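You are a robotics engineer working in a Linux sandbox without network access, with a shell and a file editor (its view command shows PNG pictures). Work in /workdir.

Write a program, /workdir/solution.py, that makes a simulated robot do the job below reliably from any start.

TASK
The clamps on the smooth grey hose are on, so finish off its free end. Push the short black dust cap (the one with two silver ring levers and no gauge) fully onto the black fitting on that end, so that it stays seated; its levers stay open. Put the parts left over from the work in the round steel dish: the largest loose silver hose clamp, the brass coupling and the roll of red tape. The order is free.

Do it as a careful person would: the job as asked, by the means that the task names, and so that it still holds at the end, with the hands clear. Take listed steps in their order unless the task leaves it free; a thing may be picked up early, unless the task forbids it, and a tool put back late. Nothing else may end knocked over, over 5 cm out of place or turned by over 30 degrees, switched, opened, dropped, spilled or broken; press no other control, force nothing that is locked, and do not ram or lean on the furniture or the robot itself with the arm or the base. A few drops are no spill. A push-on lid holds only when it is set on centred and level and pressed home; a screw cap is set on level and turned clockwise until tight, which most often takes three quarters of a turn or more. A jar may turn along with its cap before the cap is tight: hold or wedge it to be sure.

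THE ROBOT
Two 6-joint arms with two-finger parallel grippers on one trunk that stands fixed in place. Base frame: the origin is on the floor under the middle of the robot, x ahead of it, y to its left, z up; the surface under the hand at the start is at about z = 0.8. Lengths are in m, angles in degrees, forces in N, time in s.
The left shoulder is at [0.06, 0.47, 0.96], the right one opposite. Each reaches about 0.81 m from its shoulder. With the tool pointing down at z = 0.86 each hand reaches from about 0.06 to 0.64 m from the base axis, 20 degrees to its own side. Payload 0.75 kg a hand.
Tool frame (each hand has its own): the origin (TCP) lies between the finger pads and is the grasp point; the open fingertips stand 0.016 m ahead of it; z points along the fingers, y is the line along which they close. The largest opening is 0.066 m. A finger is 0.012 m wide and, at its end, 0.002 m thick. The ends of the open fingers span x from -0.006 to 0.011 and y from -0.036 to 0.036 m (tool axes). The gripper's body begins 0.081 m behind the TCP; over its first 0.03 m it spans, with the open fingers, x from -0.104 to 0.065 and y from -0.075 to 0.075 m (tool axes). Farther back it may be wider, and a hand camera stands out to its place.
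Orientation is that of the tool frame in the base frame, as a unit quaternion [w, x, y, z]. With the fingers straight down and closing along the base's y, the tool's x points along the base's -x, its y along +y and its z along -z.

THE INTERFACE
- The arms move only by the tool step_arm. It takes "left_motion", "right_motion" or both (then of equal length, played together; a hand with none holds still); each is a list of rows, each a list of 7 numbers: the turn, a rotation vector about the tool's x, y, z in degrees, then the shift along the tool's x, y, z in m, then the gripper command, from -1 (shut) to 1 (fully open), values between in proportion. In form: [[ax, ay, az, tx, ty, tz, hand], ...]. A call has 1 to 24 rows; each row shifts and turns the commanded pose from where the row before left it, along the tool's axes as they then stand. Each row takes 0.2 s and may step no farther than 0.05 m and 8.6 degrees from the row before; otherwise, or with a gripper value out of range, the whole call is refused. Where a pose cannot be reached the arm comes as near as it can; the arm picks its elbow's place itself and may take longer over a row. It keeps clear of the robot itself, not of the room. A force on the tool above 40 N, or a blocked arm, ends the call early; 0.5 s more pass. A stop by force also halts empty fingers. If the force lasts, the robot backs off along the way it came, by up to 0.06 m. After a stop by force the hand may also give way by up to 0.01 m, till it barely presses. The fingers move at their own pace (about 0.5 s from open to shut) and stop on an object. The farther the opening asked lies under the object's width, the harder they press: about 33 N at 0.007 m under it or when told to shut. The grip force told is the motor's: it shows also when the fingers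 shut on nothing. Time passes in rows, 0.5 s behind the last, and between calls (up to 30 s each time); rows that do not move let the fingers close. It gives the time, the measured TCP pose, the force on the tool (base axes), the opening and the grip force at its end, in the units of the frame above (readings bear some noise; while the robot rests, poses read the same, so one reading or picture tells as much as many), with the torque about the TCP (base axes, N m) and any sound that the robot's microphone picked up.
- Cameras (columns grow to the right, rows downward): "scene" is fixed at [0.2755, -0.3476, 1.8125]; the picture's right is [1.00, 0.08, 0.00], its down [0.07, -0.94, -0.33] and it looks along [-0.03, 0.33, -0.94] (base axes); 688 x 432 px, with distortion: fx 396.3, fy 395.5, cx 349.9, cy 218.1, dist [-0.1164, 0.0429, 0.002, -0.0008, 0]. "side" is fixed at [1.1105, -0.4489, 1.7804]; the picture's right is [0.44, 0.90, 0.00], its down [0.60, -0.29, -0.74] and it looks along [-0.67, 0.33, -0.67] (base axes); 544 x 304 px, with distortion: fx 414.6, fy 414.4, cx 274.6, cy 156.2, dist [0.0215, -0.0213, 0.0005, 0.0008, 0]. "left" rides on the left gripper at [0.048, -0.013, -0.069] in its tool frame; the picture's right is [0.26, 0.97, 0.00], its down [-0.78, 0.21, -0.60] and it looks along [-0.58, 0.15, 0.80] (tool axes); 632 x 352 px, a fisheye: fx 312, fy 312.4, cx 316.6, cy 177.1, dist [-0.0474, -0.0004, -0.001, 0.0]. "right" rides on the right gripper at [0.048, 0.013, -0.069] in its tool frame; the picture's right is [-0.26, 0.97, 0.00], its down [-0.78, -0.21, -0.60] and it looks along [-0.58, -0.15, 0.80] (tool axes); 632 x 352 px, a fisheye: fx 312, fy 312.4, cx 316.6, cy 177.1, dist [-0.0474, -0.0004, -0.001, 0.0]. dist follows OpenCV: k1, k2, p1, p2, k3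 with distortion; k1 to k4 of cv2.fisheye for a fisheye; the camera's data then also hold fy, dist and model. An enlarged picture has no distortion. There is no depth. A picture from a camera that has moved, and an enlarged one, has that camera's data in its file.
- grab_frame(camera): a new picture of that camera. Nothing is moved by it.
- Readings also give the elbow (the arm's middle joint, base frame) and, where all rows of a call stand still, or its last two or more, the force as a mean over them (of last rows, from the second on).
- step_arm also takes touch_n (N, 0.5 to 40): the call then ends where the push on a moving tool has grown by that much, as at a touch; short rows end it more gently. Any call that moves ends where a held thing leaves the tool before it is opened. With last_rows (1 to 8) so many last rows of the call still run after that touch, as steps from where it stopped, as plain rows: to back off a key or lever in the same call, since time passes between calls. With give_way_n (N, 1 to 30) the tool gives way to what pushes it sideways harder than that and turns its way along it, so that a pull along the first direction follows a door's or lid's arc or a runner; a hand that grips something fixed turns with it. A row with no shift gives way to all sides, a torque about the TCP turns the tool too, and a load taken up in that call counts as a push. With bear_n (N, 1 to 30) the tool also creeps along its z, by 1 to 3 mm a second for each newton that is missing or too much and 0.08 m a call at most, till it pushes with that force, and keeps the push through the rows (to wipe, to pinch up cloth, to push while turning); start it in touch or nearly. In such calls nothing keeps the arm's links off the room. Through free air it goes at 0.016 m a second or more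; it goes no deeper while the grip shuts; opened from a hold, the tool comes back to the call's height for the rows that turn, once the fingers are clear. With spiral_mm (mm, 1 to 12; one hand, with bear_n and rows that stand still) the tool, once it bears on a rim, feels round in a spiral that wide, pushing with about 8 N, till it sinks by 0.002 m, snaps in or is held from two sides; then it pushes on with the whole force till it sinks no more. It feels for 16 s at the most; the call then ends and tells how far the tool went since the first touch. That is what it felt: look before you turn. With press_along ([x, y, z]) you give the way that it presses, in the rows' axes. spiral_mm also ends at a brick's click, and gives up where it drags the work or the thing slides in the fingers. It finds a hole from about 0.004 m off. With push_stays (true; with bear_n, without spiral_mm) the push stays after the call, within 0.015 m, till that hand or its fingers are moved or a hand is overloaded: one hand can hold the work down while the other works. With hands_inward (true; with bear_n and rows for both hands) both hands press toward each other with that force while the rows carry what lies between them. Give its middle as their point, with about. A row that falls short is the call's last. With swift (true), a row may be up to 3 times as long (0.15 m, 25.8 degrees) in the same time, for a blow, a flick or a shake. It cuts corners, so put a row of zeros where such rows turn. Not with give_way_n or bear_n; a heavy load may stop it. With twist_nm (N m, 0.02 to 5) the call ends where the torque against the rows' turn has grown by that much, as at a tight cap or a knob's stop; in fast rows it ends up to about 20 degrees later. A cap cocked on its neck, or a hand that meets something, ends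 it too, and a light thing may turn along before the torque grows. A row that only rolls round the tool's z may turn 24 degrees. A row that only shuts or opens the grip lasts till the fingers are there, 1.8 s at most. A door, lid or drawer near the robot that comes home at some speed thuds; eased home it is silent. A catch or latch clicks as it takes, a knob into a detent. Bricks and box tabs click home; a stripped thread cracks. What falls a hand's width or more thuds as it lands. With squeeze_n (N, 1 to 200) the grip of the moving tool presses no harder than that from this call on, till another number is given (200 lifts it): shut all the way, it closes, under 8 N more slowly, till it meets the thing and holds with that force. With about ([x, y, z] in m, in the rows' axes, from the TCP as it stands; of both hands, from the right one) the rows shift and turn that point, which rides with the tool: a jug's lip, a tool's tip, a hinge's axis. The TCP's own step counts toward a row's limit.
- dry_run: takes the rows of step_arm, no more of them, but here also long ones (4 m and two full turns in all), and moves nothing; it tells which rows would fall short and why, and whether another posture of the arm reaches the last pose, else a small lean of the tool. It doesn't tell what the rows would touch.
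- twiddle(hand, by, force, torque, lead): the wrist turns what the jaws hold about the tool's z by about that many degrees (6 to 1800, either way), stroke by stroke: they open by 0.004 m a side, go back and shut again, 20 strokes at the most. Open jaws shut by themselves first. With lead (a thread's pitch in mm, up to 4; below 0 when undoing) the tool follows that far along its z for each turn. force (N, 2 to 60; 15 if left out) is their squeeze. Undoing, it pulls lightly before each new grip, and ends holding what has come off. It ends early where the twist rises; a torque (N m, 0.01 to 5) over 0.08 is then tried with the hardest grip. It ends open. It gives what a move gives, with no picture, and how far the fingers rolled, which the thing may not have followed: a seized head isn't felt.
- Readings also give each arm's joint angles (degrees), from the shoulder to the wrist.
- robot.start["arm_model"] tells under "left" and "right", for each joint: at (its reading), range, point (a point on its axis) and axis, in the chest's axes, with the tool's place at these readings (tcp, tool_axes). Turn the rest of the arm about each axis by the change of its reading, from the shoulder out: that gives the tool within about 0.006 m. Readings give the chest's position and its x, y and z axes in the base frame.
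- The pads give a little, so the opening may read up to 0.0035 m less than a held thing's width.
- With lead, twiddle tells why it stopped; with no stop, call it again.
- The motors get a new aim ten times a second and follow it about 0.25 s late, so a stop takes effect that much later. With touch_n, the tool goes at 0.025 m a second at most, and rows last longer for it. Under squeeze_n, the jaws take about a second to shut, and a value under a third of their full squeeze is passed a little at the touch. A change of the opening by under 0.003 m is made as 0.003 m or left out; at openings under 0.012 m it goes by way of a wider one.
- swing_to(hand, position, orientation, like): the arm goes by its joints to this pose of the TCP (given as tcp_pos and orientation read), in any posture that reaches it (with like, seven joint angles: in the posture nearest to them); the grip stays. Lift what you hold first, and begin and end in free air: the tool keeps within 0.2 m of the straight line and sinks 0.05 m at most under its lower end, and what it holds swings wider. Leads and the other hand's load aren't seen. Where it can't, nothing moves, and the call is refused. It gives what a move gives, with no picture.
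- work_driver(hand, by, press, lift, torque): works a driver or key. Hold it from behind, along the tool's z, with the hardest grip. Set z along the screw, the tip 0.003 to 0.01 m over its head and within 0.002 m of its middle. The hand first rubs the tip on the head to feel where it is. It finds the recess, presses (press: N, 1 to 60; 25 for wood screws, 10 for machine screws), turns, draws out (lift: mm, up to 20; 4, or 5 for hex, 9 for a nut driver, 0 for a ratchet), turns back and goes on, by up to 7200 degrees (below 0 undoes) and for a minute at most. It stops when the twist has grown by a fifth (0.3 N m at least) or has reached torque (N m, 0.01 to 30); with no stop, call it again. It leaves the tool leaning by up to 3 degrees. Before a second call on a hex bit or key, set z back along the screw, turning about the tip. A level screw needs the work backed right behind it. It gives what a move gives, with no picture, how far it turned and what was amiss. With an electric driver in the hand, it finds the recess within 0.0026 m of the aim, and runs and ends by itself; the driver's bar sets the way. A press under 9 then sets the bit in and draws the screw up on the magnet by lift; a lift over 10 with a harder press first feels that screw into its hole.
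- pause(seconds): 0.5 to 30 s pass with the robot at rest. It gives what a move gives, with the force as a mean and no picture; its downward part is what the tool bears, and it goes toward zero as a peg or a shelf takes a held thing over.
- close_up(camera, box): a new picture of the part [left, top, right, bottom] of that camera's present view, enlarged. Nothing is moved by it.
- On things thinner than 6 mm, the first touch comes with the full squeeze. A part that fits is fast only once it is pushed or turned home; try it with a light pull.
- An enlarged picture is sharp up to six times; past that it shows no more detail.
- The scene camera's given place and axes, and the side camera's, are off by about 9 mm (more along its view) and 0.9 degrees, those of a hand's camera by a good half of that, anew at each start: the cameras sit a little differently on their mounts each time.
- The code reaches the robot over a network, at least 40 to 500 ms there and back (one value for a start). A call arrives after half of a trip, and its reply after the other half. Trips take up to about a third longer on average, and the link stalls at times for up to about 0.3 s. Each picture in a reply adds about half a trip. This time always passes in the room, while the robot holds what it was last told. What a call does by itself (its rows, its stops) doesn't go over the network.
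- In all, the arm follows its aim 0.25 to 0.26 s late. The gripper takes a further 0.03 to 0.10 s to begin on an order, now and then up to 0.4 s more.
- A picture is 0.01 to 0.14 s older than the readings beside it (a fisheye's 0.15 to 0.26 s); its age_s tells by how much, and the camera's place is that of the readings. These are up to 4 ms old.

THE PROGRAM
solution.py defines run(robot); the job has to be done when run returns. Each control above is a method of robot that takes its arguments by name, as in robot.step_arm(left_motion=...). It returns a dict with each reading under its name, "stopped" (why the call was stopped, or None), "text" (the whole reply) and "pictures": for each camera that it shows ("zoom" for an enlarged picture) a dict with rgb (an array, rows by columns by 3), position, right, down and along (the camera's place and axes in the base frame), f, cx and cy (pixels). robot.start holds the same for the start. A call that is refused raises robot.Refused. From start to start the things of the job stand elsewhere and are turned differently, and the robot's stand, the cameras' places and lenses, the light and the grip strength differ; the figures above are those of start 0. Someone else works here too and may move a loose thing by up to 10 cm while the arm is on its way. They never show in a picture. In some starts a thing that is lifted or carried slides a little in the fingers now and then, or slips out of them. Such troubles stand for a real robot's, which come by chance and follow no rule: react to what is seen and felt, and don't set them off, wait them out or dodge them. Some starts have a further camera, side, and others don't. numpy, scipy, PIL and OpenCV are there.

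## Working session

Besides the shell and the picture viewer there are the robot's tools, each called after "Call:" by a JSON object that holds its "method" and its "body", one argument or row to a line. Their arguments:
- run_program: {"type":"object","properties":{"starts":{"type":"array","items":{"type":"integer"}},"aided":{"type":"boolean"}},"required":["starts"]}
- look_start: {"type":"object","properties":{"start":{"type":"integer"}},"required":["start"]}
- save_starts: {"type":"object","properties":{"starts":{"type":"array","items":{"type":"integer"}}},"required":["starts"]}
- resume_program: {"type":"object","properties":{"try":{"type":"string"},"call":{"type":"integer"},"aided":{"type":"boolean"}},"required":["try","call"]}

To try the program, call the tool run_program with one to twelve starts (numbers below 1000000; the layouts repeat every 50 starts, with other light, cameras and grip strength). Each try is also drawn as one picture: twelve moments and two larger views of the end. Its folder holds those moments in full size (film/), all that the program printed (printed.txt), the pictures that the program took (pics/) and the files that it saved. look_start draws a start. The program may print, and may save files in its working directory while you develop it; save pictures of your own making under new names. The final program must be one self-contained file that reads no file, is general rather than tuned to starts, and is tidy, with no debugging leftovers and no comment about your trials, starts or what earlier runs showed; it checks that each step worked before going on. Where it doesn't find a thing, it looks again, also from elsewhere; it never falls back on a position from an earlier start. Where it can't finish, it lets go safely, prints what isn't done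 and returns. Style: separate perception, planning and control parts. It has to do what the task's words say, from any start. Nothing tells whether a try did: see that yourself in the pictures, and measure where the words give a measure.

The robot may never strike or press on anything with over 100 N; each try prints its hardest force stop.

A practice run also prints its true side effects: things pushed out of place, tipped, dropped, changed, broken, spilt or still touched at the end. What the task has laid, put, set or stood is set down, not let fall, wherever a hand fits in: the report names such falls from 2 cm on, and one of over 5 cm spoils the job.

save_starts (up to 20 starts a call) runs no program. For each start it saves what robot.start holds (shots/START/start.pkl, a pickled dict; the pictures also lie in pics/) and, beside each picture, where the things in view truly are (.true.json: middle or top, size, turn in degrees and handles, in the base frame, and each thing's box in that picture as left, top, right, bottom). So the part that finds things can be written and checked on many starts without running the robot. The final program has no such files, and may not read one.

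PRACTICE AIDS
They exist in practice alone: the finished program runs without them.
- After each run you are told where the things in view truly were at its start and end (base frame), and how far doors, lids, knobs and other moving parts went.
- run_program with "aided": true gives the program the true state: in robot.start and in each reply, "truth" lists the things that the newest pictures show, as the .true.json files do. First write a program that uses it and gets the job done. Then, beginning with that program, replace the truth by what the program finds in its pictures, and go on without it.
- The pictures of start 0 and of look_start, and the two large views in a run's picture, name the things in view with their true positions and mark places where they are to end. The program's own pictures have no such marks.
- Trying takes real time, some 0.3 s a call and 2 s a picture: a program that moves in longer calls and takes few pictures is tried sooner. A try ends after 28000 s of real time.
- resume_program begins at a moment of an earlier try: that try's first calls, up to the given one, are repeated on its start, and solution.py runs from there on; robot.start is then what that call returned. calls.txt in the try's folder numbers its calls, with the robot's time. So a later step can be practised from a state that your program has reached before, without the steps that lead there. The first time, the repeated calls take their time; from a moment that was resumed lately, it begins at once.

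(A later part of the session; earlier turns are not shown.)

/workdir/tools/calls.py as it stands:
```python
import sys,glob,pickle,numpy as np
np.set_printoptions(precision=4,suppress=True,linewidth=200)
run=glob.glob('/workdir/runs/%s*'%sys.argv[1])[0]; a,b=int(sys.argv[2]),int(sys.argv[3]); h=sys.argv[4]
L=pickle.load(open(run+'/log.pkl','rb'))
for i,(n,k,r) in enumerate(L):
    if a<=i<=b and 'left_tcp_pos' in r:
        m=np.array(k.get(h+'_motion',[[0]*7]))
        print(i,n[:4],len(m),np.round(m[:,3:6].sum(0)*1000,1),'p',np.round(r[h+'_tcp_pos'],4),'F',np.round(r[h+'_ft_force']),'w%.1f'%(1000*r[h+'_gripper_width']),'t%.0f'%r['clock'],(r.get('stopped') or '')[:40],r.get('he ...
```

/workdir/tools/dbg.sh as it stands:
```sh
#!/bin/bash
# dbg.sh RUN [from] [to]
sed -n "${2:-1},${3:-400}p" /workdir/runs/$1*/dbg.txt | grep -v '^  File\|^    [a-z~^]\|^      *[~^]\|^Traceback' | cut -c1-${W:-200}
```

Call:
{"method": "run_program", "body": {
  "starts": [202,205,208,211,214,217,223,225,231,233]
}}

```text
start 202: the program ran to its end; ended at 458 s after 271 calls; force stops 0; side effects: none; picture: runs/037_start202/film.png
truly, at the start (base frame, m): wide hose clamp middle [0.42, 0.059, 0.805], turned -136.0 degrees; steel parts dish middle [0.372, 0.243, 0.821], turned 2.0 degrees; cam adapter middle [0.478, -0.281, 0.817], turned -132.0 degrees; brass coupling middle [0.286, 0.053, 0.814], turned -165.0 degrees; insulating tape middle [0.266, -0.196, 0.809], turned 14.0 degrees; dust cap first cam lever middle [0.341, 0.014, 0.818], turned to 125.0 degrees (shut 0.0, open 125.0); dust cap middle [0.369, -0.02, 0.818], turned 90.0 degrees; wide clamp screw middle [0.414, 0.036, 0.805], turned to -0.0 degrees (shut 0.0, open 720.0); dust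 cap second cam lever middle [0.341, -0.054, 0.818], turned to 125.0 degrees (shut 0.0, open 125.0); rear clamp screw middle [0.484, -0.309, 0.827], turned to 0.0 degrees (shut 0.0, open 1980.0); nut driver middle [0.528, 0.022, 0.816], turned 94.0 degrees; gauge coupler first cam lever middle [0.509, 0.241, 0.818], turned to 0.0 degrees (shut 0.0, open 125.0); outlet hose middle [0.608, -0.268, 0.847]; test valve lever middle [0.516, 0.315, 0.845], turned to 0.0 degrees (shut 0.0, open 90.0); gauge coupler second cam lever middle [0.56, 0.243, 0.818], turned to 0.0 degrees (shut 0.0, open 125.0); gauge coupler middle [0.532, 0.29, 0.827], turned -177.0 degrees
truly, at the end (base frame, m): wide hose clamp middle [0.352, 0.217, 0.819], turned -4.0 degrees; steel parts dish middle [0.372, 0.243, 0.821], turned 2.0 degrees; cam adapter middle [0.479, -0.285, 0.817], turned -131.0 degrees; brass coupling middle [0.403, 0.234, 0.828], turned -106.0 degrees; insulating tape middle [0.36, 0.271, 0.823], turned 18.0 degrees; dust cap first cam lever middle [0.456, -0.305, 0.826], turned to 125.0 degrees (shut 0.0, open 125.0); test valve lever middle [0.516, 0.315, 0.845], turned to 0.0 degrees (shut 0.0, open 90.0); wide clamp screw middle [0.374, 0.228, 0.819], turned to 0.0 degrees (shut 0.0, open 720.0); dust cap middle [0.457, -0.261, 0.821], turned -131.0 degrees; gauge coupler middle [0.532, 0.29, 0.827], turned -177.0 degrees; dust cap second cam lever middle [0.5, -0.253, 0.816], turned to 125.0 degrees (shut 0.0, open 125.0); gauge coupler first cam lever middle [0.509, 0.241, 0.818], turned to 0.0 degrees (shut 0.0, open 125.0); hose clamp middle [0.622, 0.36, 0.809], turned -170.0 degrees; gauge coupler second cam lever middle [0.56, 0.243, 0.818], turned to 0.0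 degrees (shut 0.0, open 125.0); outlet hose middle [0.609, -0.269, 0.848]; clamp tray middle [0.65, 0.365, 0.815], turned 90.0 degrees
truly, parts that move: dust cap first cam lever turns from 0 (shut) to 125 (open) degrees: 125 at the start, 125 to 125 on the way, 125 at the end; wide clamp screw turns from 0 (shut) to 720 (open) degrees: -0 at the start, -0 to -0 on the way, 0 at the end; dust cap second cam lever turns from 0 (shut) to 125 (open) degrees: 125 at the start, 125 to 125 on the way, 125 at the end; rear clamp screw turns from 0 (shut) to 1980 (open) degrees: 0 at the start, 0 to 0 on the way, 0 at the end; gauge coupler first cam lever turns from 0 (shut) to 125 (open) degrees: 0 at the start, 0 to 0 on the way, 0 at the end; test valve lever turns from 0 (shut) to 90 (open) degrees: 0 at the start, 0 to 0 on the way, 0 at the end; gauge coupler second cam lever turns from 0 (shut) to 125 (open) degrees: 0 at the start, 0 to 0 on the way, 0 at the end; gauge needle turns from 0 (shut) to 270 (open) degrees: 0 at the start, 0 to 0 on the way, 0 at the end
While dealing with the brass coupling: the brass coupling slipped out of the left hand.
While dealing with the brass coupling: the left hand lost sight of the brass coupling.

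start 205: the program ran to its end; ended at 359 s after 227 calls; force stops 0; side effects: none; picture: runs/037_start205/film.png
truly, at the start (base frame, m): wide hose clamp middle [0.449, 0.082, 0.805], turned 137.0 degrees; steel parts dish middle [0.399, 0.228, 0.821], turned -169.0 degrees; cam adapter middle [0.478, -0.28, 0.817], turned -132.0 degrees; brass coupling middle [0.275, 0.071, 0.814], turned -108.0 degrees; insulating tape middle [0.309, -0.151, 0.809], turned -164.0 degrees; dust cap first cam lever middle [0.341, 0.015, 0.818], turned to 125.0 degrees (shut 0.0, open 125.0); dust cap second cam lever middle [0.341, -0.054, 0.818], turned to 125.0 degrees (shut 0.0, open 125.0); wide clamp screw middle [0.426, 0.087, 0.805], turned to -0.0 degrees (shut 0.0, open 720.0); rear clamp screw middle [0.484, -0.309, 0.827], turned to 0.0 degrees (shut 0.0, open 1980.0); dust cap middle [0.369, -0.02, 0.818], turned 90.0 degrees; gauge coupler first cam lever middle [0.509, 0.241, 0.818], turned to 0.0 degrees (shut 0.0, open 125.0); nut driver middle [0.528, 0.022, 0.816], turned 94.0 degrees; outlet hose middle [0.608, -0.268, 0.847]; test valve lever middle [0.516, 0.315, 0.845], turned to 0.0 degrees (shut 0.0, open 90.0); pump outlet clamp screw middle [0.634, -0.156, 0.855], turned to 630.0 degrees (shut 0.0, open 720.0); gauge coupler middle [0.532, 0.29, 0.827], turned -177.0 degrees
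truly, at the end (base frame, m): wide hose clamp middle [0.381, 0.202, 0.819], turned -108.0 degrees; steel parts dish middle [0.399, 0.228, 0.821], turned -169.0 degrees; cam adapter middle [0.478, -0.286, 0.817], turned -130.0 degrees; brass coupling middle [0.433, 0.221, 0.828], turned -110.0 degrees; insulating tape middle [0.391, 0.258, 0.823], turned -9.0 degrees; dust cap first cam lever middle [0.456, -0.306, 0.826], turned to 125.0 degrees (shut 0.0, open 125.0); rear clamp screw middle [0.485, -0.314, 0.828], turned to 0.2 degrees (shut 0.0, open 1980.0); test valve lever middle [0.516, 0.315, 0.845], turned to 0.0 degrees (shut 0.0, open 90.0); dust cap middle [0.456, -0.262, 0.821], turned -130.0 degrees; gauge coupler middle [0.532, 0.29, 0.827], turned -177.0 degrees; dust cap second cam lever middle [0.499, -0.254, 0.816], turned to 125.0 degrees (shut 0.0, open 125.0); wide clamp screw middle [0.387, 0.179, 0.819], turned to 0.0 degrees (shut 0.0, open 720.0); gauge coupler first cam lever middle [0.509, 0.241, 0.818], turned to 0.0 degrees (shut 0.0, open 125.0); spare clamp screw middle [0.61, 0.346, 0.809], turned to 0.0 degrees (shut 0.0, open 720.0); hose clamp middle [0.622, 0.361, 0.809], turned -170.0 degrees; new rubber gasket middle [0.65, 0.48, 0.802], turned 90.0 degrees
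truly, parts that move: dust cap first cam lever turns from 0 (shut) to 125 (open) degrees: 125 at the start, 125 to 125 on the way, 125 at the end; dust cap second cam lever turns from 0 (shut) to 125 (open) degrees: 125 at the start, 125 to 125 on the way, 125 at the end; wide clamp screw turns from 0 (shut) to 720 (open) degrees: -0 at the start, -0 to -0 on the way, 0 at the end; rear clamp screw turns from 0 (shut) to 1980 (open) degrees: 0 at the start, 0 to 0.2 on the way, 0.2 at the end; gauge coupler first cam lever turns from 0 (shut) to 125 (open) degrees: 0 at the start, 0 to 0 on the way, 0 at the end; test valve lever turns from 0 (shut) to 90 (open) degrees: 0 at the start, 0 to 0 on the way, 0 at the end; pump outlet clamp screw turns from 0 (shut) to 720 (open) degrees: 630 at the start, 630 to 630 on the way, 630 at the end; gauge coupler second cam lever turns from 0 (shut) to 125 (open) degrees: 0 at the start, 0 to 0 on the way, 0 at the end

start 208: the program ran to its end; ended at 408 s after 235 calls; force stops 0; side effects: none; picture: runs/037_start208/film.png
truly, at the start (base frame, m): wide hose clamp middle [0.494, 0.014, 0.805], turned -133.0 degrees; steel parts dish middle [0.4, 0.23, 0.821], turned 90.0 degrees; cam adapter middle [0.528, -0.281, 0.817], turned -132.0 degrees; brass coupling middle [0.301, 0.096, 0.814], turned -51.0 degrees; insulating tape middle [0.344, -0.214, 0.809], turned 38.0 degrees; dust cap first cam lever middle [0.391, 0.014, 0.818], turned to 125.0 degrees (shut 0.0, open 125.0); dust cap middle [0.419, -0.02, 0.818], turned 90.0 degrees; dust cap second cam lever middle [0.391, -0.054, 0.818], turned to 125.0 degrees (shut 0.0, open 125.0); wide clamp screw middle [0.489, -0.009, 0.805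], turned to -0.0 degrees (shut 0.0, open 720.0); gauge coupler first cam lever middle [0.559, 0.241, 0.818], turned to 0.0 degrees (shut 0.0, open 125.0); nut driver middle [0.578, 0.022, 0.816], turned 94.0 degrees; test valve lever middle [0.566, 0.315, 0.845], turned to 0.0 degrees (shut 0.0, open 90.0); gauge coupler middle [0.582, 0.29, 0.827], turned -177.0 degrees; gauge coupler second cam lever middle [0.61, 0.243, 0.818], turned to 0.0 degrees (shut 0.0, open 125.0); rear clamp screw middle [0.534, -0.309, 0.827], turned to 0.0 degrees (shut 0.0, open 1980.0)
truly, at the end (base frame, m): wide hose clamp middle [0.384, 0.197, 0.819], turned -1.0 degrees; steel parts dish middle [0.4, 0.23, 0.821], turned 90.0 degrees; cam adapter middle [0.528, -0.289, 0.817], turned -129.0 degrees; brass coupling middle [0.432, 0.22, 0.828], turned 79.0 degrees; insulating tape middle [0.385, 0.253, 0.823], turned 119.0 degrees; dust cap first cam lever middle [0.506, -0.309, 0.829], turned to 125.0 degrees (shut 0.0, open 125.0); dust cap middle [0.505, -0.265, 0.821], turned -129.0 degrees; wide clamp screw middle [0.404, 0.209, 0.819], turned to 0.0 degrees (shut 0.0, open 720.0); test valve lever middle [0.566, 0.315, 0.845], turned to 0.0 degrees (shut 0.0, open 90.0); battery plug middle [0.635, 0.587, 0.893], turned 90.0 degrees; pump rocker switch middle [0.631, 0.644, 0.869], turned to -12.0 degrees (shut -12.0, open 12.0); dust cap second cam lever middle [0.548, -0.257, 0.813], turned to 125.0 degrees (shut 0.0, open 125.0); gauge coupler middle [0.582, 0.29, 0.827], turned -177.0 degrees; battery isolator knob middle [0.629, 0.711, 0.877], turned to 0.0 degrees (shut 0.0, open 90.0); worn rubber gasket middle [0.655, 0.5, 0.802], turned 90.0 degrees; gauge coupler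 first cam lever middle [0.559, 0.241, 0.818], turned to 0.0 degrees (shut 0.0, open 125.0)
truly, parts that move: dust cap first cam lever turns from 0 (shut) to 125 (open) degrees: 125 at the start, 125 to 125 on the way, 125 at the end; dust cap second cam lever turns from 0 (shut) to 125 (open) degrees: 125 at the start, 125 to 125 on the way, 125 at the end; wide clamp screw turns from 0 (shut) to 720 (open) degrees: -0 at the start, -0 to -0 on the way, 0 at the end; gauge coupler first cam lever turns from 0 (shut) to 125 (open) degrees: 0 at the start, 0 to 0 on the way, 0 at the end; test valve lever turns from 0 (shut) to 90 (open) degrees: 0 at the start, 0 to 0 on the way, 0 at the end; gauge coupler second cam lever turns from 0 (shut) to 125 (open) degrees: 0 at the start, 0 to 0 on the way, 0 at the end; rear clamp screw turns from 0 (shut) to 1980 (open) degrees: 0 at the start, 0 to 0 on the way, 0 at the end; pump rocker switch turns from -12 (shut) to 12 (open) degrees: -12 at the start, -12 to -12 on the way, -12 at the end

start 211: the program ran to its end; ended at 379 s after 234 calls; force stops 0; side effects: none; picture: runs/037_start211/film.png
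truly, at the start (base frame, m): wide hose clamp middle [0.445, 0.048, 0.805], turned -14.0 degrees; steel parts dish middle [0.399, 0.182, 0.821], turned 79.0 degrees; cam adapter middle [0.528, -0.281, 0.817], turned -132.0 degrees; brass coupling middle [0.311, 0.054, 0.814], turned -144.0 degrees; insulating tape middle [0.37, -0.156, 0.809], turned 23.0 degrees; dust cap second cam lever middle [0.391, -0.054, 0.818], turned to 125.0 degrees (shut 0.0, open 125.0); dust cap middle [0.419, -0.02, 0.818], turned 90.0 degrees; dust cap first cam lever middle [0.391, 0.014, 0.818], turned to 125.0 degrees (shut 0.0, open 125.0); wide clamp screw middle [0.468, 0.055, 0.805], turned to -0.0 degrees (shut 0.0, open 720.0); rear clamp screw middle [0.534, -0.309, 0.827], turned to 0.0 degrees (shut 0.0, open 1980.0); nut driver middle [0.578, 0.022, 0.816], turned 94.0 degrees; outlet hose middle [0.658, -0.268, 0.847]; gauge coupler first cam lever middle [0.559, 0.241, 0.818], turned to 0.0 degrees (shut 0.0, open 125.0); test valve lever middle [0.566, 0.315, 0.845], turned to 0.0 degrees (shut 0.0, open 90.0); timber offcut middle [0.69, -0.264, 0.818], turned 90.0 degrees; gauge coupler middle [0.582, 0.29, 0.827], turned -177.0 degrees
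truly, at the end (base frame, m): wide hose clamp middle [0.4, 0.146, 0.819], turned 3.0 degrees; steel parts dish middle [0.399, 0.182, 0.821], turned 79.0 degrees; cam adapter middle [0.528, -0.289, 0.817], turned -129.0 degrees; brass coupling middle [0.439, 0.192, 0.828], turned 98.0 degrees; insulating tape middle [0.38, 0.201, 0.823], turned 87.0 degrees; dust cap first cam lever middle [0.507, -0.309, 0.828], turned to 125.0 degrees (shut 0.0, open 125.0); rear clamp screw middle [0.536, -0.317, 0.828], turned to 1.4 degrees (shut 0.0, open 1980.0); test valve lever middle [0.566, 0.315, 0.845], turned to 0.0 degrees (shut 0.0, open 90.0); dust cap middle [0.506, -0.265, 0.821], turned -129.0 degrees; gauge needle middle [0.583, 0.269, 0.855], turned to 0.0 degrees (shut 0.0, open 270.0); dust cap second cam lever middle [0.549, -0.256, 0.814], turned to 125.0 degrees (shut 0.0, open 125.0); gauge coupler middle [0.582, 0.29, 0.827], turned -177.0 degrees; wide clamp screw middle [0.42, 0.159, 0.819], turned to 0.0 degrees (shut 0.0, open 720.0); gauge coupler first cam lever middle [0.559, 0.241, 0.818], turned to 0.0 degrees (shut 0.0, open 125.0)
truly, parts that move: dust cap second cam lever turns from 0 (shut) to 125 (open) degrees: 125 at the start, 125 to 125 on the way, 125 at the end; dust cap first cam lever turns from 0 (shut) to 125 (open) degrees: 125 at the start, 125 to 125 on the way, 125 at the end; wide clamp screw turns from 0 (shut) to 720 (open) degrees: -0 at the start, -0 to -0 on the way, 0 at the end; rear clamp screw turns from 0 (shut) to 1980 (open) degrees: 0 at the start, 0 to 1.4 on the way, 1.4 at the end; gauge coupler first cam lever turns from 0 (shut) to 125 (open) degrees: 0 at the start, 0 to 0 on the way, 0 at the end; test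 valve lever turns from 0 (shut) to 90 (open) degrees: 0 at the start, 0 to 0 on the way, 0 at the end; gauge coupler second cam lever turns from 0 (shut) to 125 (open) degrees: 0 at the start, 0 to 0 on the way, 0 at the end; gauge needle turns from 0 (shut) to 270 (open) degrees: 0 at the start, 0 to 0 on the way, 0 at the end

start 214: the program ran to its end; ended at 388 s after 259 calls; force stops 0; side effects: none; picture: runs/037_start214/film.png
truly, at the start (base frame, m): wide hose clamp middle [0.423, -0.001, 0.805], turned 137.0 degrees; steel parts dish middle [0.347, 0.223, 0.821], turned -66.0 degrees; cam adapter middle [0.478, -0.331, 0.817], turned -132.0 degrees; brass coupling middle [0.307, 0.03, 0.814], turned -68.0 degrees; insulating tape middle [0.277, -0.223, 0.809], turned 78.0 degrees; dust cap second cam lever middle [0.341, -0.104, 0.818], turned to 125.0 degrees (shut 0.0, open 125.0); dust cap middle [0.369, -0.07, 0.818], turned 90.0 degrees; wide clamp screw middle [0.4, 0.004, 0.805], turned to -0.0 degrees (shut 0.0, open 720.0); dust cap first cam lever middle [0.341, -0.036, 0.818], turned to 125.0 degrees (shut 0.0, open 125.0); gauge coupler first cam lever middle [0.509, 0.191, 0.818], turned to 0.0 degrees (shut 0.0, open 125.0); test valve lever middle [0.516, 0.265, 0.845], turned to 0.0 degrees (shut 0.0, open 90.0); nut driver middle [0.528, -0.028, 0.816], turned 94.0 degrees; gauge coupler middle [0.532, 0.24, 0.827], turned -177.0 degrees; gauge coupler second cam lever middle [0.56, 0.193, 0.818], turned to 0.0 degrees (shut 0.0, open 125.0); rear clamp screw middle [0.484, -0.359, 0.827], turned to 0.0 degrees (shut 0.0, open 1980.0); outlet hose middle [0.608, -0.318, 0.847]
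truly, at the end (base frame, m): wide hose clamp middle [0.349, 0.188, 0.819], turned 110.0 degrees; steel parts dish middle [0.347, 0.223, 0.821], turned -66.0 degrees; cam adapter middle [0.478, -0.337, 0.817], turned -130.0 degrees; brass coupling middle [0.38, 0.228, 0.828], turned -123.0 degrees; insulating tape middle [0.333, 0.249, 0.823], turned 98.0 degrees; dust cap first cam lever middle [0.455, -0.357, 0.824], turned to 125.0 degrees (shut 0.0, open 125.0); rear clamp screw middle [0.485, -0.365, 0.828], turned to 0.0 degrees (shut 0.0, open 1980.0); dust cap middle [0.455, -0.313, 0.821], turned -130.0 degrees; battery plug middle [0.585, 0.537, 0.893], turned 90.0 degrees; pump rocker switch middle [0.581, 0.594, 0.869], turned to -12.0 degrees (shut -12.0, open 12.0); dust cap second cam lever middle [0.499, -0.304, 0.818], turned to 125.0 degrees (shut 0.0, open 125.0); wide clamp screw middle [0.33, 0.203, 0.819], turned to 0.0 degrees (shut 0.0, open 720.0); battery isolator knob middle [0.58, 0.661, 0.877], turned to 0.0 degrees (shut 0.0, open 90.0); test valve lever middle [0.516, 0.265, 0.845], turned to 0.0 degrees (shut 0.0, open 90.0); battery lead middle [0.644, 0.643, 0.987]; worn rubber gasket middle [0.605, 0.45, 0.802], turned 90.0 degrees
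truly, parts that move: dust cap second cam lever turns from 0 (shut) to 125 (open) degrees: 125 at the start, 125 to 125 on the way, 125 at the end; wide clamp screw turns from 0 (shut) to 720 (open) degrees: -0 at the start, -0 to -0 on the way, 0 at the end; dust cap first cam lever turns from 0 (shut) to 125 (open) degrees: 125 at the start, 125 to 125 on the way, 125 at the end; gauge coupler first cam lever turns from 0 (shut) to 125 (open) degrees: 0 at the start, 0 to 0 on the way, 0 at the end; test valve lever turns from 0 (shut) to 90 (open) degrees: 0 at the start, 0 to 0 on the way, 0 at the end; gauge coupler second cam lever turns from 0 (shut) to 125 (open) degrees: 0 at the start, 0 to 0 on the way, 0 at the end; rear clamp screw turns from 0 (shut) to 1980 (open) degrees: 0 at the start, 0 to 0 on the way, 0 at the end; pump rocker switch turns from -12 (shut) to 12 (open) degrees: -12 at the start, -12 to -12 on the way, -12 at the end

start 217: the program ran to its end; ended at 400 s after 249 calls; force stops 0; side effects: none; picture: runs/037_start217/film.png
truly, at the start (base frame, m): wide hose clamp middle [0.418, 0.057, 0.805], turned 11.0 degrees; steel parts dish middle [0.381, 0.239, 0.821], turned 93.0 degrees; cam adapter middle [0.528, -0.281, 0.817], turned -132.0 degrees; brass coupling middle [0.33, 0.002, 0.814], turned -134.0 degrees; insulating tape middle [0.35, -0.198, 0.809], turned -152.0 degrees; dust cap first cam lever middle [0.391, 0.014, 0.818], turned to 125.0 degrees (shut 0.0, open 125.0); wide clamp screw middle [0.436, 0.073, 0.805], turned to -0.0 degrees (shut 0.0, open 720.0); rear clamp screw middle [0.534, -0.309, 0.827], turned to 0.0 degrees (shut 0.0, open 1980.0); dust cap middle [0.419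, -0.02, 0.818], turned 90.0 degrees; dust cap second cam lever middle [0.391, -0.054, 0.818], turned to 125.0 degrees (shut 0.0, open 125.0); nut driver middle [0.578, 0.022, 0.816], turned 94.0 degrees; outlet hose middle [0.658, -0.268, 0.847]; gauge coupler first cam lever middle [0.559, 0.241, 0.818], turned to 0.0 degrees (shut 0.0, open 125.0); test valve lever middle [0.566, 0.315, 0.845], turned to 0.0 degrees (shut 0.0, open 90.0); timber offcut middle [0.69, -0.264, 0.818], turned 90.0 degrees; gauge coupler middle [0.582, 0.29, 0.827], turned -177.0 degrees
truly, at the end (base frame, m): wide hose clamp middle [0.366, 0.212, 0.819], turned 17.0 degrees; steel parts dish middle [0.381, 0.239, 0.821], turned 93.0 degrees; cam adapter middle [0.528, -0.291, 0.817], turned -128.0 degrees; brass coupling middle [0.415, 0.241, 0.828], turned -123.0 degrees; insulating tape middle [0.363, 0.263, 0.823], turned -83.0 degrees; dust cap first cam lever middle [0.506, -0.311, 0.829], turned to 125.0 degrees (shut 0.0, open 125.0); wide clamp screw middle [0.383, 0.23, 0.819], turned to 0.0 degrees (shut 0.0, open 720.0); rear clamp screw middle [0.536, -0.319, 0.829], turned to 0.2 degrees (shut 0.0, open 1980.0); dust cap middle [0.505, -0.267, 0.821], turned -128.0 degrees; test valve lever middle [0.566, 0.315, 0.845], turned to 0.0 degrees (shut 0.0, open 90.0); battery plug middle [0.635, 0.587, 0.893], turned 90.0 degrees; pump rocker switch middle [0.631, 0.644, 0.869], turned to -12.0 degrees (shut -12.0, open 12.0); dust cap second cam lever middle [0.548, -0.258, 0.813], turned to 125.0 degrees (shut 0.0, open 125.0); gauge coupler middle [0.582, 0.29, 0.827], turned -177.0 degrees; gauge coupler first cam lever middle [0.559, 0.241, 0.818], turned to 0.0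 degrees (shut 0.0, open 125.0); battery isolator knob middle [0.629, 0.711, 0.877], turned to 0.0 degrees (shut 0.0, open 90.0)
truly, parts that move: dust cap first cam lever turns from 0 (shut) to 125 (open) degrees: 125 at the start, 125 to 125 on the way, 125 at the end; wide clamp screw turns from 0 (shut) to 720 (open) degrees: -0 at the start, -0 to -0 on the way, 0 at the end; rear clamp screw turns from 0 (shut) to 1980 (open) degrees: 0 at the start, 0 to 0.2 on the way, 0.2 at the end; dust cap second cam lever turns from 0 (shut) to 125 (open) degrees: 125 at the start, 125 to 125 on the way, 125 at the end; gauge coupler first cam lever turns from 0 (shut) to 125 (open) degrees: 0 at the start, 0 to 0 on the way, 0 at the end; test valve lever turns from 0 (shut) to 90 (open) degrees: 0 at the start, 0 to 0 on the way, 0 at the end; pump outlet clamp screw turns from 0 (shut) to 720 (open) degrees: 630 at the start, 630 to 630 on the way, 630 at the end; pump rocker switch turns from -12 (shut) to 12 (open) degrees: -12 at the start, -12 to -12 on the way, -12 at the end

start 223: the program ran to its end; ended at 336 s after 213 calls; force stops 0; side effects: none; picture: runs/037_start223/film.png
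truly, at the start (base frame, m): wide hose clamp middle [0.433, 0.163, 0.805], turned 10.0 degrees; steel parts dish middle [0.404, 0.34, 0.821], turned -158.0 degrees; cam adapter middle [0.528, -0.231, 0.817], turned -132.0 degrees; brass coupling middle [0.359, 0.122, 0.814], turned 56.0 degrees; insulating tape middle [0.353, -0.081, 0.809], turned -14.0 degrees; dust cap second cam lever middle [0.391, -0.004, 0.818], turned to 125.0 degrees (shut 0.0, open 125.0); dust cap middle [0.419, 0.03, 0.818], turned 90.0 degrees; dust cap first cam lever middle [0.391, 0.064, 0.818], turned to 125.0 degrees (shut 0.0, open 125.0); wide clamp screw middle [0.451, 0.178, 0.805], turned to -0.0 degrees (shut 0.0, open 720.0); rear clamp screw middle [0.534, -0.259, 0.827], turned to 0.0 degrees (shut 0.0, open 1980.0); nut driver middle [0.578, 0.072, 0.816], turned 94.0 degrees; gauge coupler first cam lever middle [0.559, 0.291, 0.818], turned to 0.0 degrees (shut 0.0, open 125.0); test valve lever middle [0.566, 0.365, 0.845], turned to 0.0 degrees (shut 0.0, open 90.0); outlet hose middle [0.658, -0.218, 0.847]; gauge coupler middle [0.582, 0.34, 0.827], turned -177.0 degrees; gauge coupler second cam lever middle [0.61, 0.293, 0.818], turned to 0.0 degrees (shut 0.0, open 125.0)
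truly, at the end (base frame, m): wide hose clamp middle [0.388, 0.309, 0.819], turned 88.0 degrees; steel parts dish middle [0.404, 0.34, 0.821], turned -158.0 degrees; cam adapter middle [0.528, -0.238, 0.817], turned -129.0 degrees; brass coupling middle [0.434, 0.332, 0.828], turned 69.0 degrees; insulating tape middle [0.395, 0.369, 0.823], turned -19.0 degrees; wide clamp screw middle [0.377, 0.33, 0.819], turned to 0.0 degrees (shut 0.0, open 720.0); test valve lever middle [0.566, 0.365, 0.845], turned to 0.0 degrees (shut 0.0, open 90.0); dust cap first cam lever middle [0.506, -0.258, 0.828], turned to 125.0 degrees (shut 0.0, open 125.0); gauge coupler middle [0.582, 0.34, 0.827], turned -177.0 degrees; rear clamp screw middle [0.535, -0.266, 0.828], turned to 0.0 degrees (shut 0.0, open 1980.0); battery plug middle [0.635, 0.637, 0.893], turned 90.0 degrees; gauge coupler first cam lever middle [0.559, 0.291, 0.818], turned to 0.0 degrees (shut 0.0, open 125.0); dust cap middle [0.505, -0.214, 0.821], turned -129.0 degrees; pump rocker switch middle [0.631, 0.694, 0.869], turned to -12.0 degrees (shut -12.0, open 12.0); worn rubber gasket middle [0.655, 0.55, 0.802], turned 90.0 degrees; gauge coupler second cam lever middle [0.61, 0.293, 0.818], turned to 0.0 degrees (shut 0.0, open 125.0)
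truly, parts that move: dust cap second cam lever turns from 0 (shut) to 125 (open) degrees: 125 at the start, 125 to 125 on the way, 125 at the end; dust cap first cam lever turns from 0 (shut) to 125 (open) degrees: 125 at the start, 125 to 125 on the way, 125 at the end; wide clamp screw turns from 0 (shut) to 720 (open) degrees: -0 at the start, -0 to -0 on the way, 0 at the end; rear clamp screw turns from 0 (shut) to 1980 (open) degrees: 0 at the start, 0 to 0 on the way, 0 at the end; gauge coupler first cam lever turns from 0 (shut) to 125 (open) degrees: 0 at the start, 0 to 0 on the way, 0 at the end; test valve lever turns from 0 (shut) to 90 (open) degrees: 0 at the start, 0 to 0 on the way, 0 at the end; gauge coupler second cam lever turns from 0 (shut) to 125 (open) degrees: 0 at the start, 0 to 0 on the way, 0 at the end; pump rocker switch turns from -12 (shut) to 12 (open) degrees: -12 at the start, -12 to -12 on the way, -12 at the end

start 225: the program ran to its end; ended at 446 s after 263 calls; force stops 2, the hardest at 40 N; side effects: none; picture: runs/037_start225/film.png
truly, at the start (base frame, m): wide hose clamp middle [0.458, 0.023, 0.805], turned 15.0 degrees; steel parts dish middle [0.367, 0.164, 0.821], turned -164.0 degrees; cam adapter middle [0.528, -0.331, 0.817], turned -132.0 degrees; brass coupling middle [0.333, -0.046, 0.814], turned -173.0 degrees; insulating tape middle [0.324, -0.122, 0.809], turned 98.0 degrees; dust cap first cam lever middle [0.391, -0.036, 0.818], turned to 125.0 degrees (shut 0.0, open 125.0); wide clamp screw middle [0.475, 0.04, 0.805], turned to -0.0 degrees (shut 0.0, open 720.0); dust cap middle [0.419, -0.07, 0.818], turned 90.0 degrees; dust cap second cam lever middle [0.391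, -0.104, 0.818], turned to 125.0 degrees (shut 0.0, open 125.0); gauge coupler first cam lever middle [0.559, 0.191, 0.818], turned to 0.0 degrees (shut 0.0, open 125.0); nut driver middle [0.578, -0.028, 0.816], turned 94.0 degrees; test valve lever middle [0.566, 0.265, 0.845], turned to 0.0 degrees (shut 0.0, open 90.0); gauge coupler middle [0.582, 0.24, 0.827], turned -177.0 degrees; gauge coupler second cam lever middle [0.61, 0.193, 0.818], turned to 0.0 degrees (shut 0.0, open 125.0); rear clamp screw middle [0.534, -0.359, 0.827], turned to 0.0 degrees (shut 0.0, open 1980.0); hose clamp middle [0.672, 0.31, 0.809], turned -170.0 degrees
truly, at the end (base frame, m): wide hose clamp middle [0.353, 0.131, 0.819], turned -86.0 degrees; steel parts dish middle [0.367, 0.164, 0.821], turned -164.0 degrees; cam adapter middle [0.529, -0.34, 0.817], turned -129.0 degrees; brass coupling middle [0.4, 0.163, 0.828], turned -98.0 degrees; insulating tape middle [0.354, 0.189, 0.823], turned 98.0 degrees; dust cap first cam lever middle [0.507, -0.36, 0.819], turned to 125.0 degrees (shut 0.0, open 125.0); rear clamp screw middle [0.537, -0.368, 0.829], turned to 0.2 degrees (shut 0.0, open 1980.0); dust cap middle [0.507, -0.316, 0.821], turned -129.0 degrees; dust cap second cam lever middle [0.551, -0.307, 0.822], turned to 125.0 degrees (shut 0.0, open 125.0); test valve lever middle [0.566, 0.265, 0.845], turned to 0.0 degrees (shut 0.0, open 90.0); gauge needle middle [0.583, 0.219, 0.855], turned to 0.0 degrees (shut 0.0, open 270.0); outlet hose middle [0.66, -0.321, 0.849]; wide clamp screw middle [0.367, 0.112, 0.819], turned to 0.0 degrees (shut 0.0, open 720.0); gauge coupler middle [0.582, 0.24, 0.827], turned -177.0 degrees
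truly, parts that move: dust cap first cam lever turns from 0 (shut) to 125 (open) degrees: 125 at the start, 125 to 125 on the way, 125 at the end; wide clamp screw turns from 0 (shut) to 720 (open) degrees: -0 at the start, -0 to -0 on the way, 0 at the end; dust cap second cam lever turns from 0 (shut) to 125 (open) degrees: 125 at the start, 125 to 125 on the way, 125 at the end; gauge coupler first cam lever turns from 0 (shut) to 125 (open) degrees: 0 at the start, 0 to 0 on the way, 0 at the end; test valve lever turns from 0 (shut) to 90 (open) degrees: 0 at the start, 0 to 0 on the way, 0 at the end; gauge coupler second cam lever turns from 0 (shut) to 125 (open) degrees: 0 at the start, 0 to 0 on the way, 0 at the end; rear clamp screw turns from 0 (shut) to 1980 (open) degrees: 0 at the start, 0 to 0.2 on the way, 0.2 at the end; pump rocker switch turns from -12 (shut) to 12 (open) degrees: -12 at the start, -12 to -12 on the way, -12 at the end

start 231: the program ran to its end; ended at 477 s after 254 calls; force stops 0; side effects: none; picture: runs/037_start231/film.png
truly, at the start (base frame, m): wide hose clamp middle [0.439, 0.056, 0.805], turned 138.0 degrees; steel parts dish middle [0.409, 0.194, 0.821], turned 81.0 degrees; cam adapter middle [0.528, -0.331, 0.817], turned -132.0 degrees; brass coupling middle [0.319, -0.034, 0.814], turned 46.0 degrees; insulating tape middle [0.345, -0.153, 0.809], turned 136.0 degrees; wide clamp screw middle [0.416, 0.06, 0.805], turned to -0.0 degrees (shut 0.0, open 720.0); dust cap first cam lever middle [0.391, -0.036, 0.818], turned to 125.0 degrees (shut 0.0, open 125.0); dust cap second cam lever middle [0.391, -0.104, 0.818], turned to 125.0 degrees (shut 0.0, open 125.0); dust cap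 middle [0.419, -0.07, 0.818], turned 90.0 degrees; gauge coupler first cam lever middle [0.559, 0.191, 0.818], turned to 0.0 degrees (shut 0.0, open 125.0); nut driver middle [0.578, -0.028, 0.816], turned 94.0 degrees; test valve lever middle [0.566, 0.265, 0.845], turned to 0.0 degrees (shut 0.0, open 90.0); gauge coupler middle [0.582, 0.24, 0.827], turned -177.0 degrees; gauge coupler second cam lever middle [0.61, 0.193, 0.818], turned to 0.0 degrees (shut 0.0, open 125.0); rear clamp screw middle [0.534, -0.359, 0.827], turned to 0.0 degrees (shut 0.0, open 1980.0); pump outlet clamp screw middle [0.684, -0.206, 0.855], turned to 630.0 degrees (shut 0.0, open 720.0)
truly, at the end (base frame, m): wide hose clamp middle [0.399, 0.16, 0.819], turned -95.0 degrees; steel parts dish middle [0.409, 0.194, 0.821], turned 81.0 degrees; cam adapter middle [0.527, -0.335, 0.817], turned -130.0 degrees; brass coupling middle [0.443, 0.192, 0.828], turned 93.0 degrees; insulating tape middle [0.389, 0.218, 0.823], turned 161.0 degrees; dust cap first cam lever middle [0.504, -0.355, 0.826], turned to 125.0 degrees (shut 0.0, open 125.0); dust cap middle [0.505, -0.31, 0.821], turned -130.0 degrees; battery plug middle [0.635, 0.537, 0.893], turned 90.0 degrees; pump rocker switch middle [0.631, 0.594, 0.869], turned to -12.0 degrees (shut -12.0, open 12.0); dust cap second cam lever middle [0.548, -0.302, 0.815], turned to 125.0 degrees (shut 0.0, open 125.0); test valve lever middle [0.566, 0.265, 0.845], turned to 0.0 degrees (shut 0.0, open 90.0); battery isolator knob middle [0.629, 0.661, 0.877], turned to 0.0 degrees (shut 0.0, open 90.0); battery lead middle [0.694, 0.643, 0.987]; worn rubber gasket middle [0.655, 0.45, 0.802], turned 90.0 degrees; wide clamp screw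 middle [0.409, 0.139, 0.819], turned to 0.0 degrees (shut 0.0, open 720.0); gauge needle middle [0.583, 0.219, 0.855], turned to 0.0 degrees (shut 0.0, open 270.0)
truly, parts that move: wide clamp screw turns from 0 (shut) to 720 (open) degrees: -0 at the start, -0 to -0 on the way, 0 at the end; dust cap first cam lever turns from 0 (shut) to 125 (open) degrees: 125 at the start, 125 to 125 on the way, 125 at the end; dust cap second cam lever turns from 0 (shut) to 125 (open) degrees: 125 at the start, 125 to 125 on the way, 125 at the end; gauge coupler first cam lever turns from 0 (shut) to 125 (open) degrees: 0 at the start, 0 to 0 on the way, 0 at the end; test valve lever turns from 0 (shut) to 90 (open) degrees: 0 at the start, 0 to 0 on the way, 0 at the end; gauge coupler second cam lever turns from 0 (shut) to 125 (open) degrees: 0 at the start, 0 to 0 on the way, 0 at the end; rear clamp screw turns from 0 (shut) to 1980 (open) degrees: 0 at the start, 0 to 0.9 on the way, 0.9 at the end; pump outlet clamp screw turns from 0 (shut) to 720 (open) degrees: 630 at the start, 630 to 630 on the way, 630 at the end

start 233: the program ran to its end; ended at 831 s after 479 calls; force stops 0; side effects: none; picture: runs/037_start233/film.png
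truly, at the start (base frame, m): wide hose clamp middle [0.483, 0.034, 0.805], turned 97.0 degrees; steel parts dish middle [0.431, 0.185, 0.821], turned -155.0 degrees; cam adapter middle [0.528, -0.331, 0.817], turned -132.0 degrees; brass coupling middle [0.331, -0.037, 0.814], turned -5.0 degrees; insulating tape middle [0.319, -0.163, 0.809], turned 47.0 degrees; dust cap second cam lever middle [0.391, -0.104, 0.818], turned to 125.0 degrees (shut 0.0, open 125.0); dust cap middle [0.419, -0.07, 0.818], turned 90.0 degrees; dust cap first cam lever middle [0.391, -0.036, 0.818], turned to 125.0 degrees (shut 0.0, open 125.0); wide clamp screw middle [0.469, 0.053, 0.805], turned to -0.0 degrees (shut 0.0, open 720.0); nut driver middle [0.578, -0.028, 0.816], turned 94.0 degrees; gauge coupler first cam lever middle [0.559, 0.191, 0.818], turned to 0.0 degrees (shut 0.0, open 125.0); test valve lever middle [0.566, 0.265, 0.845], turned to 0.0 degrees (shut 0.0, open 90.0); gauge coupler middle [0.582, 0.24, 0.827], turned -177.0 degrees; gauge coupler second cam lever middle [0.61, 0.193, 0.818], turned to 0.0 degrees (shut 0.0, open 125.0); outlet hose middle [0.658, -0.318, 0.847]
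truly, at the end (base frame, m): wide hose clamp middle [0.483, 0.034, 0.805], turned 97.0 degrees; steel parts dish middle [0.43, 0.186, 0.821], turned -155.0 degrees; cam adapter middle [0.528, -0.339, 0.817], turned -129.0 degrees; brass coupling middle [0.459, 0.195, 0.828], turned 62.0 degrees; insulating tape middle [0.404, 0.197, 0.823], turned 125.0 degrees; dust cap first cam lever middle [0.506, -0.359, 0.829], turned to 125.0 degrees (shut 0.0, open 125.0); dust cap middle [0.505, -0.315, 0.821], turned -129.0 degrees; battery plug middle [0.635, 0.537, 0.893], turned 90.0 degrees; pump rocker switch middle [0.631, 0.594, 0.869], turned to -12.0 degrees (shut -12.0, open 12.0); dust cap second cam lever middle [0.548, -0.307, 0.812], turned to 125.0 degrees (shut 0.0, open 125.0); test valve lever middle [0.566, 0.265, 0.845], turned to 0.0 degrees (shut 0.0, open 90.0); battery isolator knob middle [0.629, 0.661, 0.877], turned to 0.0 degrees (shut 0.0, open 90.0); battery lead middle [0.694, 0.643, 0.987]; worn rubber gasket middle [0.655, 0.45, 0.802], turned 90.0 degrees; gauge needle middle [0.583, 0.219, 0.855], turned to 0.0 degrees (shut 0.0, open 270.0); gauge coupler middle [0.582, 0.24, 0.827], turned -177.0 degrees
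truly, parts that move: dust cap second cam lever turns from 0 (shut) to 125 (open) degrees: 125 at the start, 125 to 125 on the way, 125 at the end; dust cap first cam lever turns from 0 (shut) to 125 (open) degrees: 125 at the start, 125 to 125 on the way, 125 at the end; wide clamp screw turns from 0 (shut) to 720 (open) degrees: -0 at the start, -0 to -0 on the way, -0 at the end; gauge coupler first cam lever turns from 0 (shut) to 125 (open) degrees: 0 at the start, 0 to 0 on the way, 0 at the end; test valve lever turns from 0 (shut) to 90 (open) degrees: 0 at the start, 0 to 0 on the way, 0 at the end; gauge coupler second cam lever turns from 0 (shut) to 125 (open) degrees: 0 at the start, 0 to 0 on the way, 0 at the end; pump rocker switch turns from -12 (shut) to 12 (open) degrees: -12 at the start, -12 to -12 on the way, -12 at the end; battery isolator knob turns from 0 (shut) to 90 (open) degrees: 0 at the start, 0 to 0 on the way, 0 at the end
While dealing with the wide clamp: the left hand missed the wide clamp.
While dealing with the wide clamp: the left hand missed the wide clamp.
While dealing with the wide clamp: the left hand missed the wide clamp.
While dealing with the wide clamp: the left hand missed the wide clamp.
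While dealing with the wide clamp: the left hand missed the wide clamp.
While dealing with the wide clamp: the left hand missed the wide clamp.
Not done: the wide clamp is not seen in the dish.
```

```bash
cd /workdir; W=170 tools/dbg.sh 037_start233 | sed -n '/stow clamp/,/stow tape/p' | head -48; python3 tools/calls.py 037_start233 36 62 left | cut -c1-190
```

```text
[36] stow clamp
[36] inspect L clamp
     [38] spot: {clamp: 0.87, cap: 0.54}(0.489 0.040 0.800 y90 p0)
  fit10  score 0.65 moved [ 3.   4.4 10.7] [ 0.  -1.7 -3.1] at [0.484 0.043 0.811] yaw 86.9 pitch 1.7
  fit11  score 0.60 moved [-1.4 -0.7 -0.3] [-0.  -0.1  0.9] at [0.485 0.042 0.81 ] yaw 87.8 pitch 1.8
  fit12  score 0.60 moved [-1.   0.1 -0.1] [-0.  -0.2  0.4] at [0.485 0.041 0.81 ] yaw 88.3 pitch 2.0
  fit13  score 0.56 moved [-0.7  0.1 -0.2] [-0.1  0.1  0. ] at [0.485 0.04  0.81 ] yaw 88.3 pitch 1.9
  fit14  score 0.61 moved [1.9 0.2 0.6] [ 0.1  0.1 -1.3] at [0.485 0.042 0.811] yaw 87.0 pitch 1.8
  fit15  score 0.61 moved [-1.  -0.2 -0.5] [ 0.  -0.   0.8] at [0.485 0.041 0.81 ] yaw 87.8 pitch 1.9
  fit16  score 0.55 moved [-0.4 -0.1 -0.2] [-0.   0.1  0.3] at [0.485 0.04  0.81 ] yaw 88.1 pitch 1.8
  fit17  score 0.60 moved [1.1 0.2 0.7] [-0.   0.  -1.1] at [0.485 0.041 0.811] yaw 87.0 pitch 1.8
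  fit18  score 0.60 moved [-0.8  0.3 -0.5] [ 0.  -0.2  5.2] at [0.484 0.041 0.81 ] yaw 92.2 pitch 1.9
   MISHAP in close_on the left hand missed the wide clamp
While dealing with the wide clamp: the left hand missed the wide clamp.
[75] look_round [clamp] [clamp tape cap]
     [80] search: {cap: 0.95, clamp: 0.87, tape: 1.0} dish(0.433 0.197 0.810 y-0 p-0) fitting(0.505 -0.292 0.821 y136 p5) cap(0.391 -0.061 0.818 y180 p0) clamp(0.478 0.03
[80] stow clamp
[80] inspect L clamp
     [83] spot: {clamp: 0.87, cap: 0.43}(0.490 0.040 0.800 y90 p0)
  fit19  score 0.67 moved [ 3.6  6.  10.7] [-0.  -1.7  2.3] at [0.484 0.043 0.811] yaw 92.4 pitch 1.7
  fit20  score 0.60 moved [-1.9  0.1  0. ] [-0.1 -0.1 -0.2] at [0.484 0.041 0.811] yaw 92.2 pitch 1.8
  fit21  score 0.61 moved [-0.9  0.2 -0.4] [-0.  -0.2  0.1] at [0.484 0.041 0.81 ] yaw 92.3 pitch 2.0
  fit22  score 0.57 moved [-0.3 -0.  -0.3] [-0.1  0.2  5.6] at [0.484 0.04  0.81 ] yaw 97.9 pitch 1.8
  fit23  score 0.62 moved [1.2 0.5 0.9] [-0.1  0.  -5.5] at [0.484 0.041 0.811] yaw 92.4 pitch 1.8
  fit24  score 0.61 moved [-0.6 -0.6 -0.6] [ 0.2 -0.1 -0.2] at [0.484 0.041 0.81 ] yaw 92.2 pitch 1.9
  fit25  score 0.58 moved [-0.6  0.1  0. ] [-0.1 -0.   5.8] at [0.484 0.04  0.81 ] yaw 98.0 pitch 1.8
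  fit26  score 0.64 moved [1.6 0.2 0.7] [-0.   0.2 -5.7] at [0.484 0.042 0.811] yaw 92.3 pitch 1.7
  fit27  score 0.60 moved [-1.1 -0.5 -0.7] [ 0.1 -0.2 -0.1] at [0.484 0.041 0.81 ] yaw 92.2 pitch 1.9
   MISHAP in close_on the left hand missed the wide clamp
While dealing with the wide clamp: the left hand missed the wide clamp.
[117] look_round [clamp] [clamp tape cap]
     [122] search: {cap: 0.95, clamp: 0.87, tape: 1.0} dish(0.433 0.197 0.810 y-0 p-0) fitting(0.505 -0.292 0.821 y136 p5) cap(0.391 -0.061 0.818 y180 p0) clamp(0.478 0.0
[122] stow clamp
[122] inspect L clamp
     [125] spot: {clamp: 0.86, cap: 0.43}(0.489 0.040 0.800 y90 p0)
  fit28  score 0.66 moved [ 3.4  5.2 10.9] [-0.  -1.7  1.8] at [0.484 0.043 0.811] yaw 91.8 pitch 1.7
  fit29  score 0.61 moved [-1.8  0.1 -0.3] [-0.1 -0.1  0.3] at [0.484 0.041 0.811] yaw 92.1 pitch 1.8
  fit30  score 0.61 moved [-0.9 -0.1  0.1] [ 0.  -0.1  0.2] at [0.484 0.041 0.811] yaw 92.3 pitch 1.9
  fit31  score 0.57 moved [-0.3  0.1 -0.3] [-0.2 -0.   0.1] at [0.484 0.04  0.81 ] yaw 92.3 pitch 1.9
  fit32  score 0.62 moved [ 1.4 -0.1  0.5] [ 0.1  0.1 -0.1] at [0.484 0.042 0.811] yaw 92.3 pitch 1.8
  fit33  score 0.60 moved [-1.  -0.1 -0.5] [ 0.1 -0.1  0.1] at [0.484 0.041 0.81 ] yaw 92.3 pitch 1.9
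  fit34  score 0.57 moved [-0.5  0.  -0.3] [-0.1 -0.   5.6] at [0.484 0.04  0.81 ] yaw 97.9 pitch 1.9
  fit35  score 0.61 moved [1.3 0.5 0.8] [-0.   0.1  0.3] at [0.484 0.041 0.811] yaw 98.2 pitch 1.7
  fit36  score 0.61 moved [-0.7  0.3 -0.5] [ 0.  -0.1 -5.9] at [0.483 0.041 0.81 ] yaw 92.3 pitch 1.8
   MISHAP in close_on the left hand missed the wide clamp
While dealing with the wide clamp: the left hand missed the wide clamp.
[158] look_round [tape] [clamp tape cap]
     [163] search: {cap: 0.95, clamp: 0.87, tape: 1.0} dish(0.433 0.197 0.810 y-0 p-0) fitting(0.505 -0.292 0.821 y136 p5) cap(0.391 -0.061 0.818 y180 p0) clamp(0.478 0.0
37 step 7 [-123.3  -77.4    7.8] p [0.4566 0.0754 0.9418] F [-16.  17.  -5.] w66.0 t78  
39 step 3 [0. 0. 0.] p [0.457  0.0749 0.9426] F [-17.  18.  -5.] w58.0 t83  
40 step 5 [-13.9  12.3  60.9] p [0.4812 0.0569 0.8892] F [0. 0. 5.] w58.0 t84  
42 step 3 [ 2.7 -1.7 29.5] p [0.4815 0.0549 0.857 ] F [-17.  16.   0.] w58.0 t87  
43 step 1 [-2.7 -0.8 -1.5] p [0.482  0.0515 0.8586] F [-17.  18.  -2.] w58.0 t88  
45 step 2 [-1.7 -0.6 19.2] p [0.4829 0.0464 0.8411] F [-16.  16.   1.] w58.0 t91  
47 step 1 [-1.9 -0.2 11.4] p [0.4838 0.0419 0.83  ] F [-17.  16.   2.] w58.0 t93  
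48 step 3 [0. 0. 0.] p [0.4853 0.0409 0.8305] F [-7.  7.  3.] w0.0 t95  
49 step 3 [0. 0. 0.] p [0.4852 0.0409 0.8304] F [ 5. -5.  1.] w58.3 t97  
51 step 3 [  0.9  -1.  -30.1] p [0.4787 0.0464 0.8388] F [ 18. -19.  -4.] w58.3 t100  
52 step 2 [ -4.3   3.4 -20.1] p [0.4806 0.0495 0.8586] F [ 18. -17.  -4.] w58.3 t102  
54 step 2 [ 0.3  0.9 18.5] p [0.4838 0.0463 0.8599] F [-15.  14.   0.] w58.3 t104  
55 step 2 [ 4.5 -1.2 18.6] p [0.4842 0.0454 0.8431] F [-15.  14.   1.] w58.3 t105  
57 step 2 [ 0.2 -1.1 12.3] p [0.4846 0.0437 0.8309] F [-17.  16.   2.] w58.3 t108  
58 step 3 [0. 0. 0.] p [0.4859 0.0424 0.8306] F [-18.  18.   0.] w0.0 t110  
59 step 3 [0. 0. 0.] p [0.4858 0.0425 0.8305] F [ 4. -5.  1.] w58.3 t112  
61 step 3 [ -0.1  -1.8 -29.7] p [0.4805 0.0479 0.8389] F [ 19. -18.  -4.] w58.3 t115  
62 step 2 [ -4.6   1.6 -19.8] p [0.48   0.0493 0.8575] F [ 8. -8. -7.] w58.3 t116  
```

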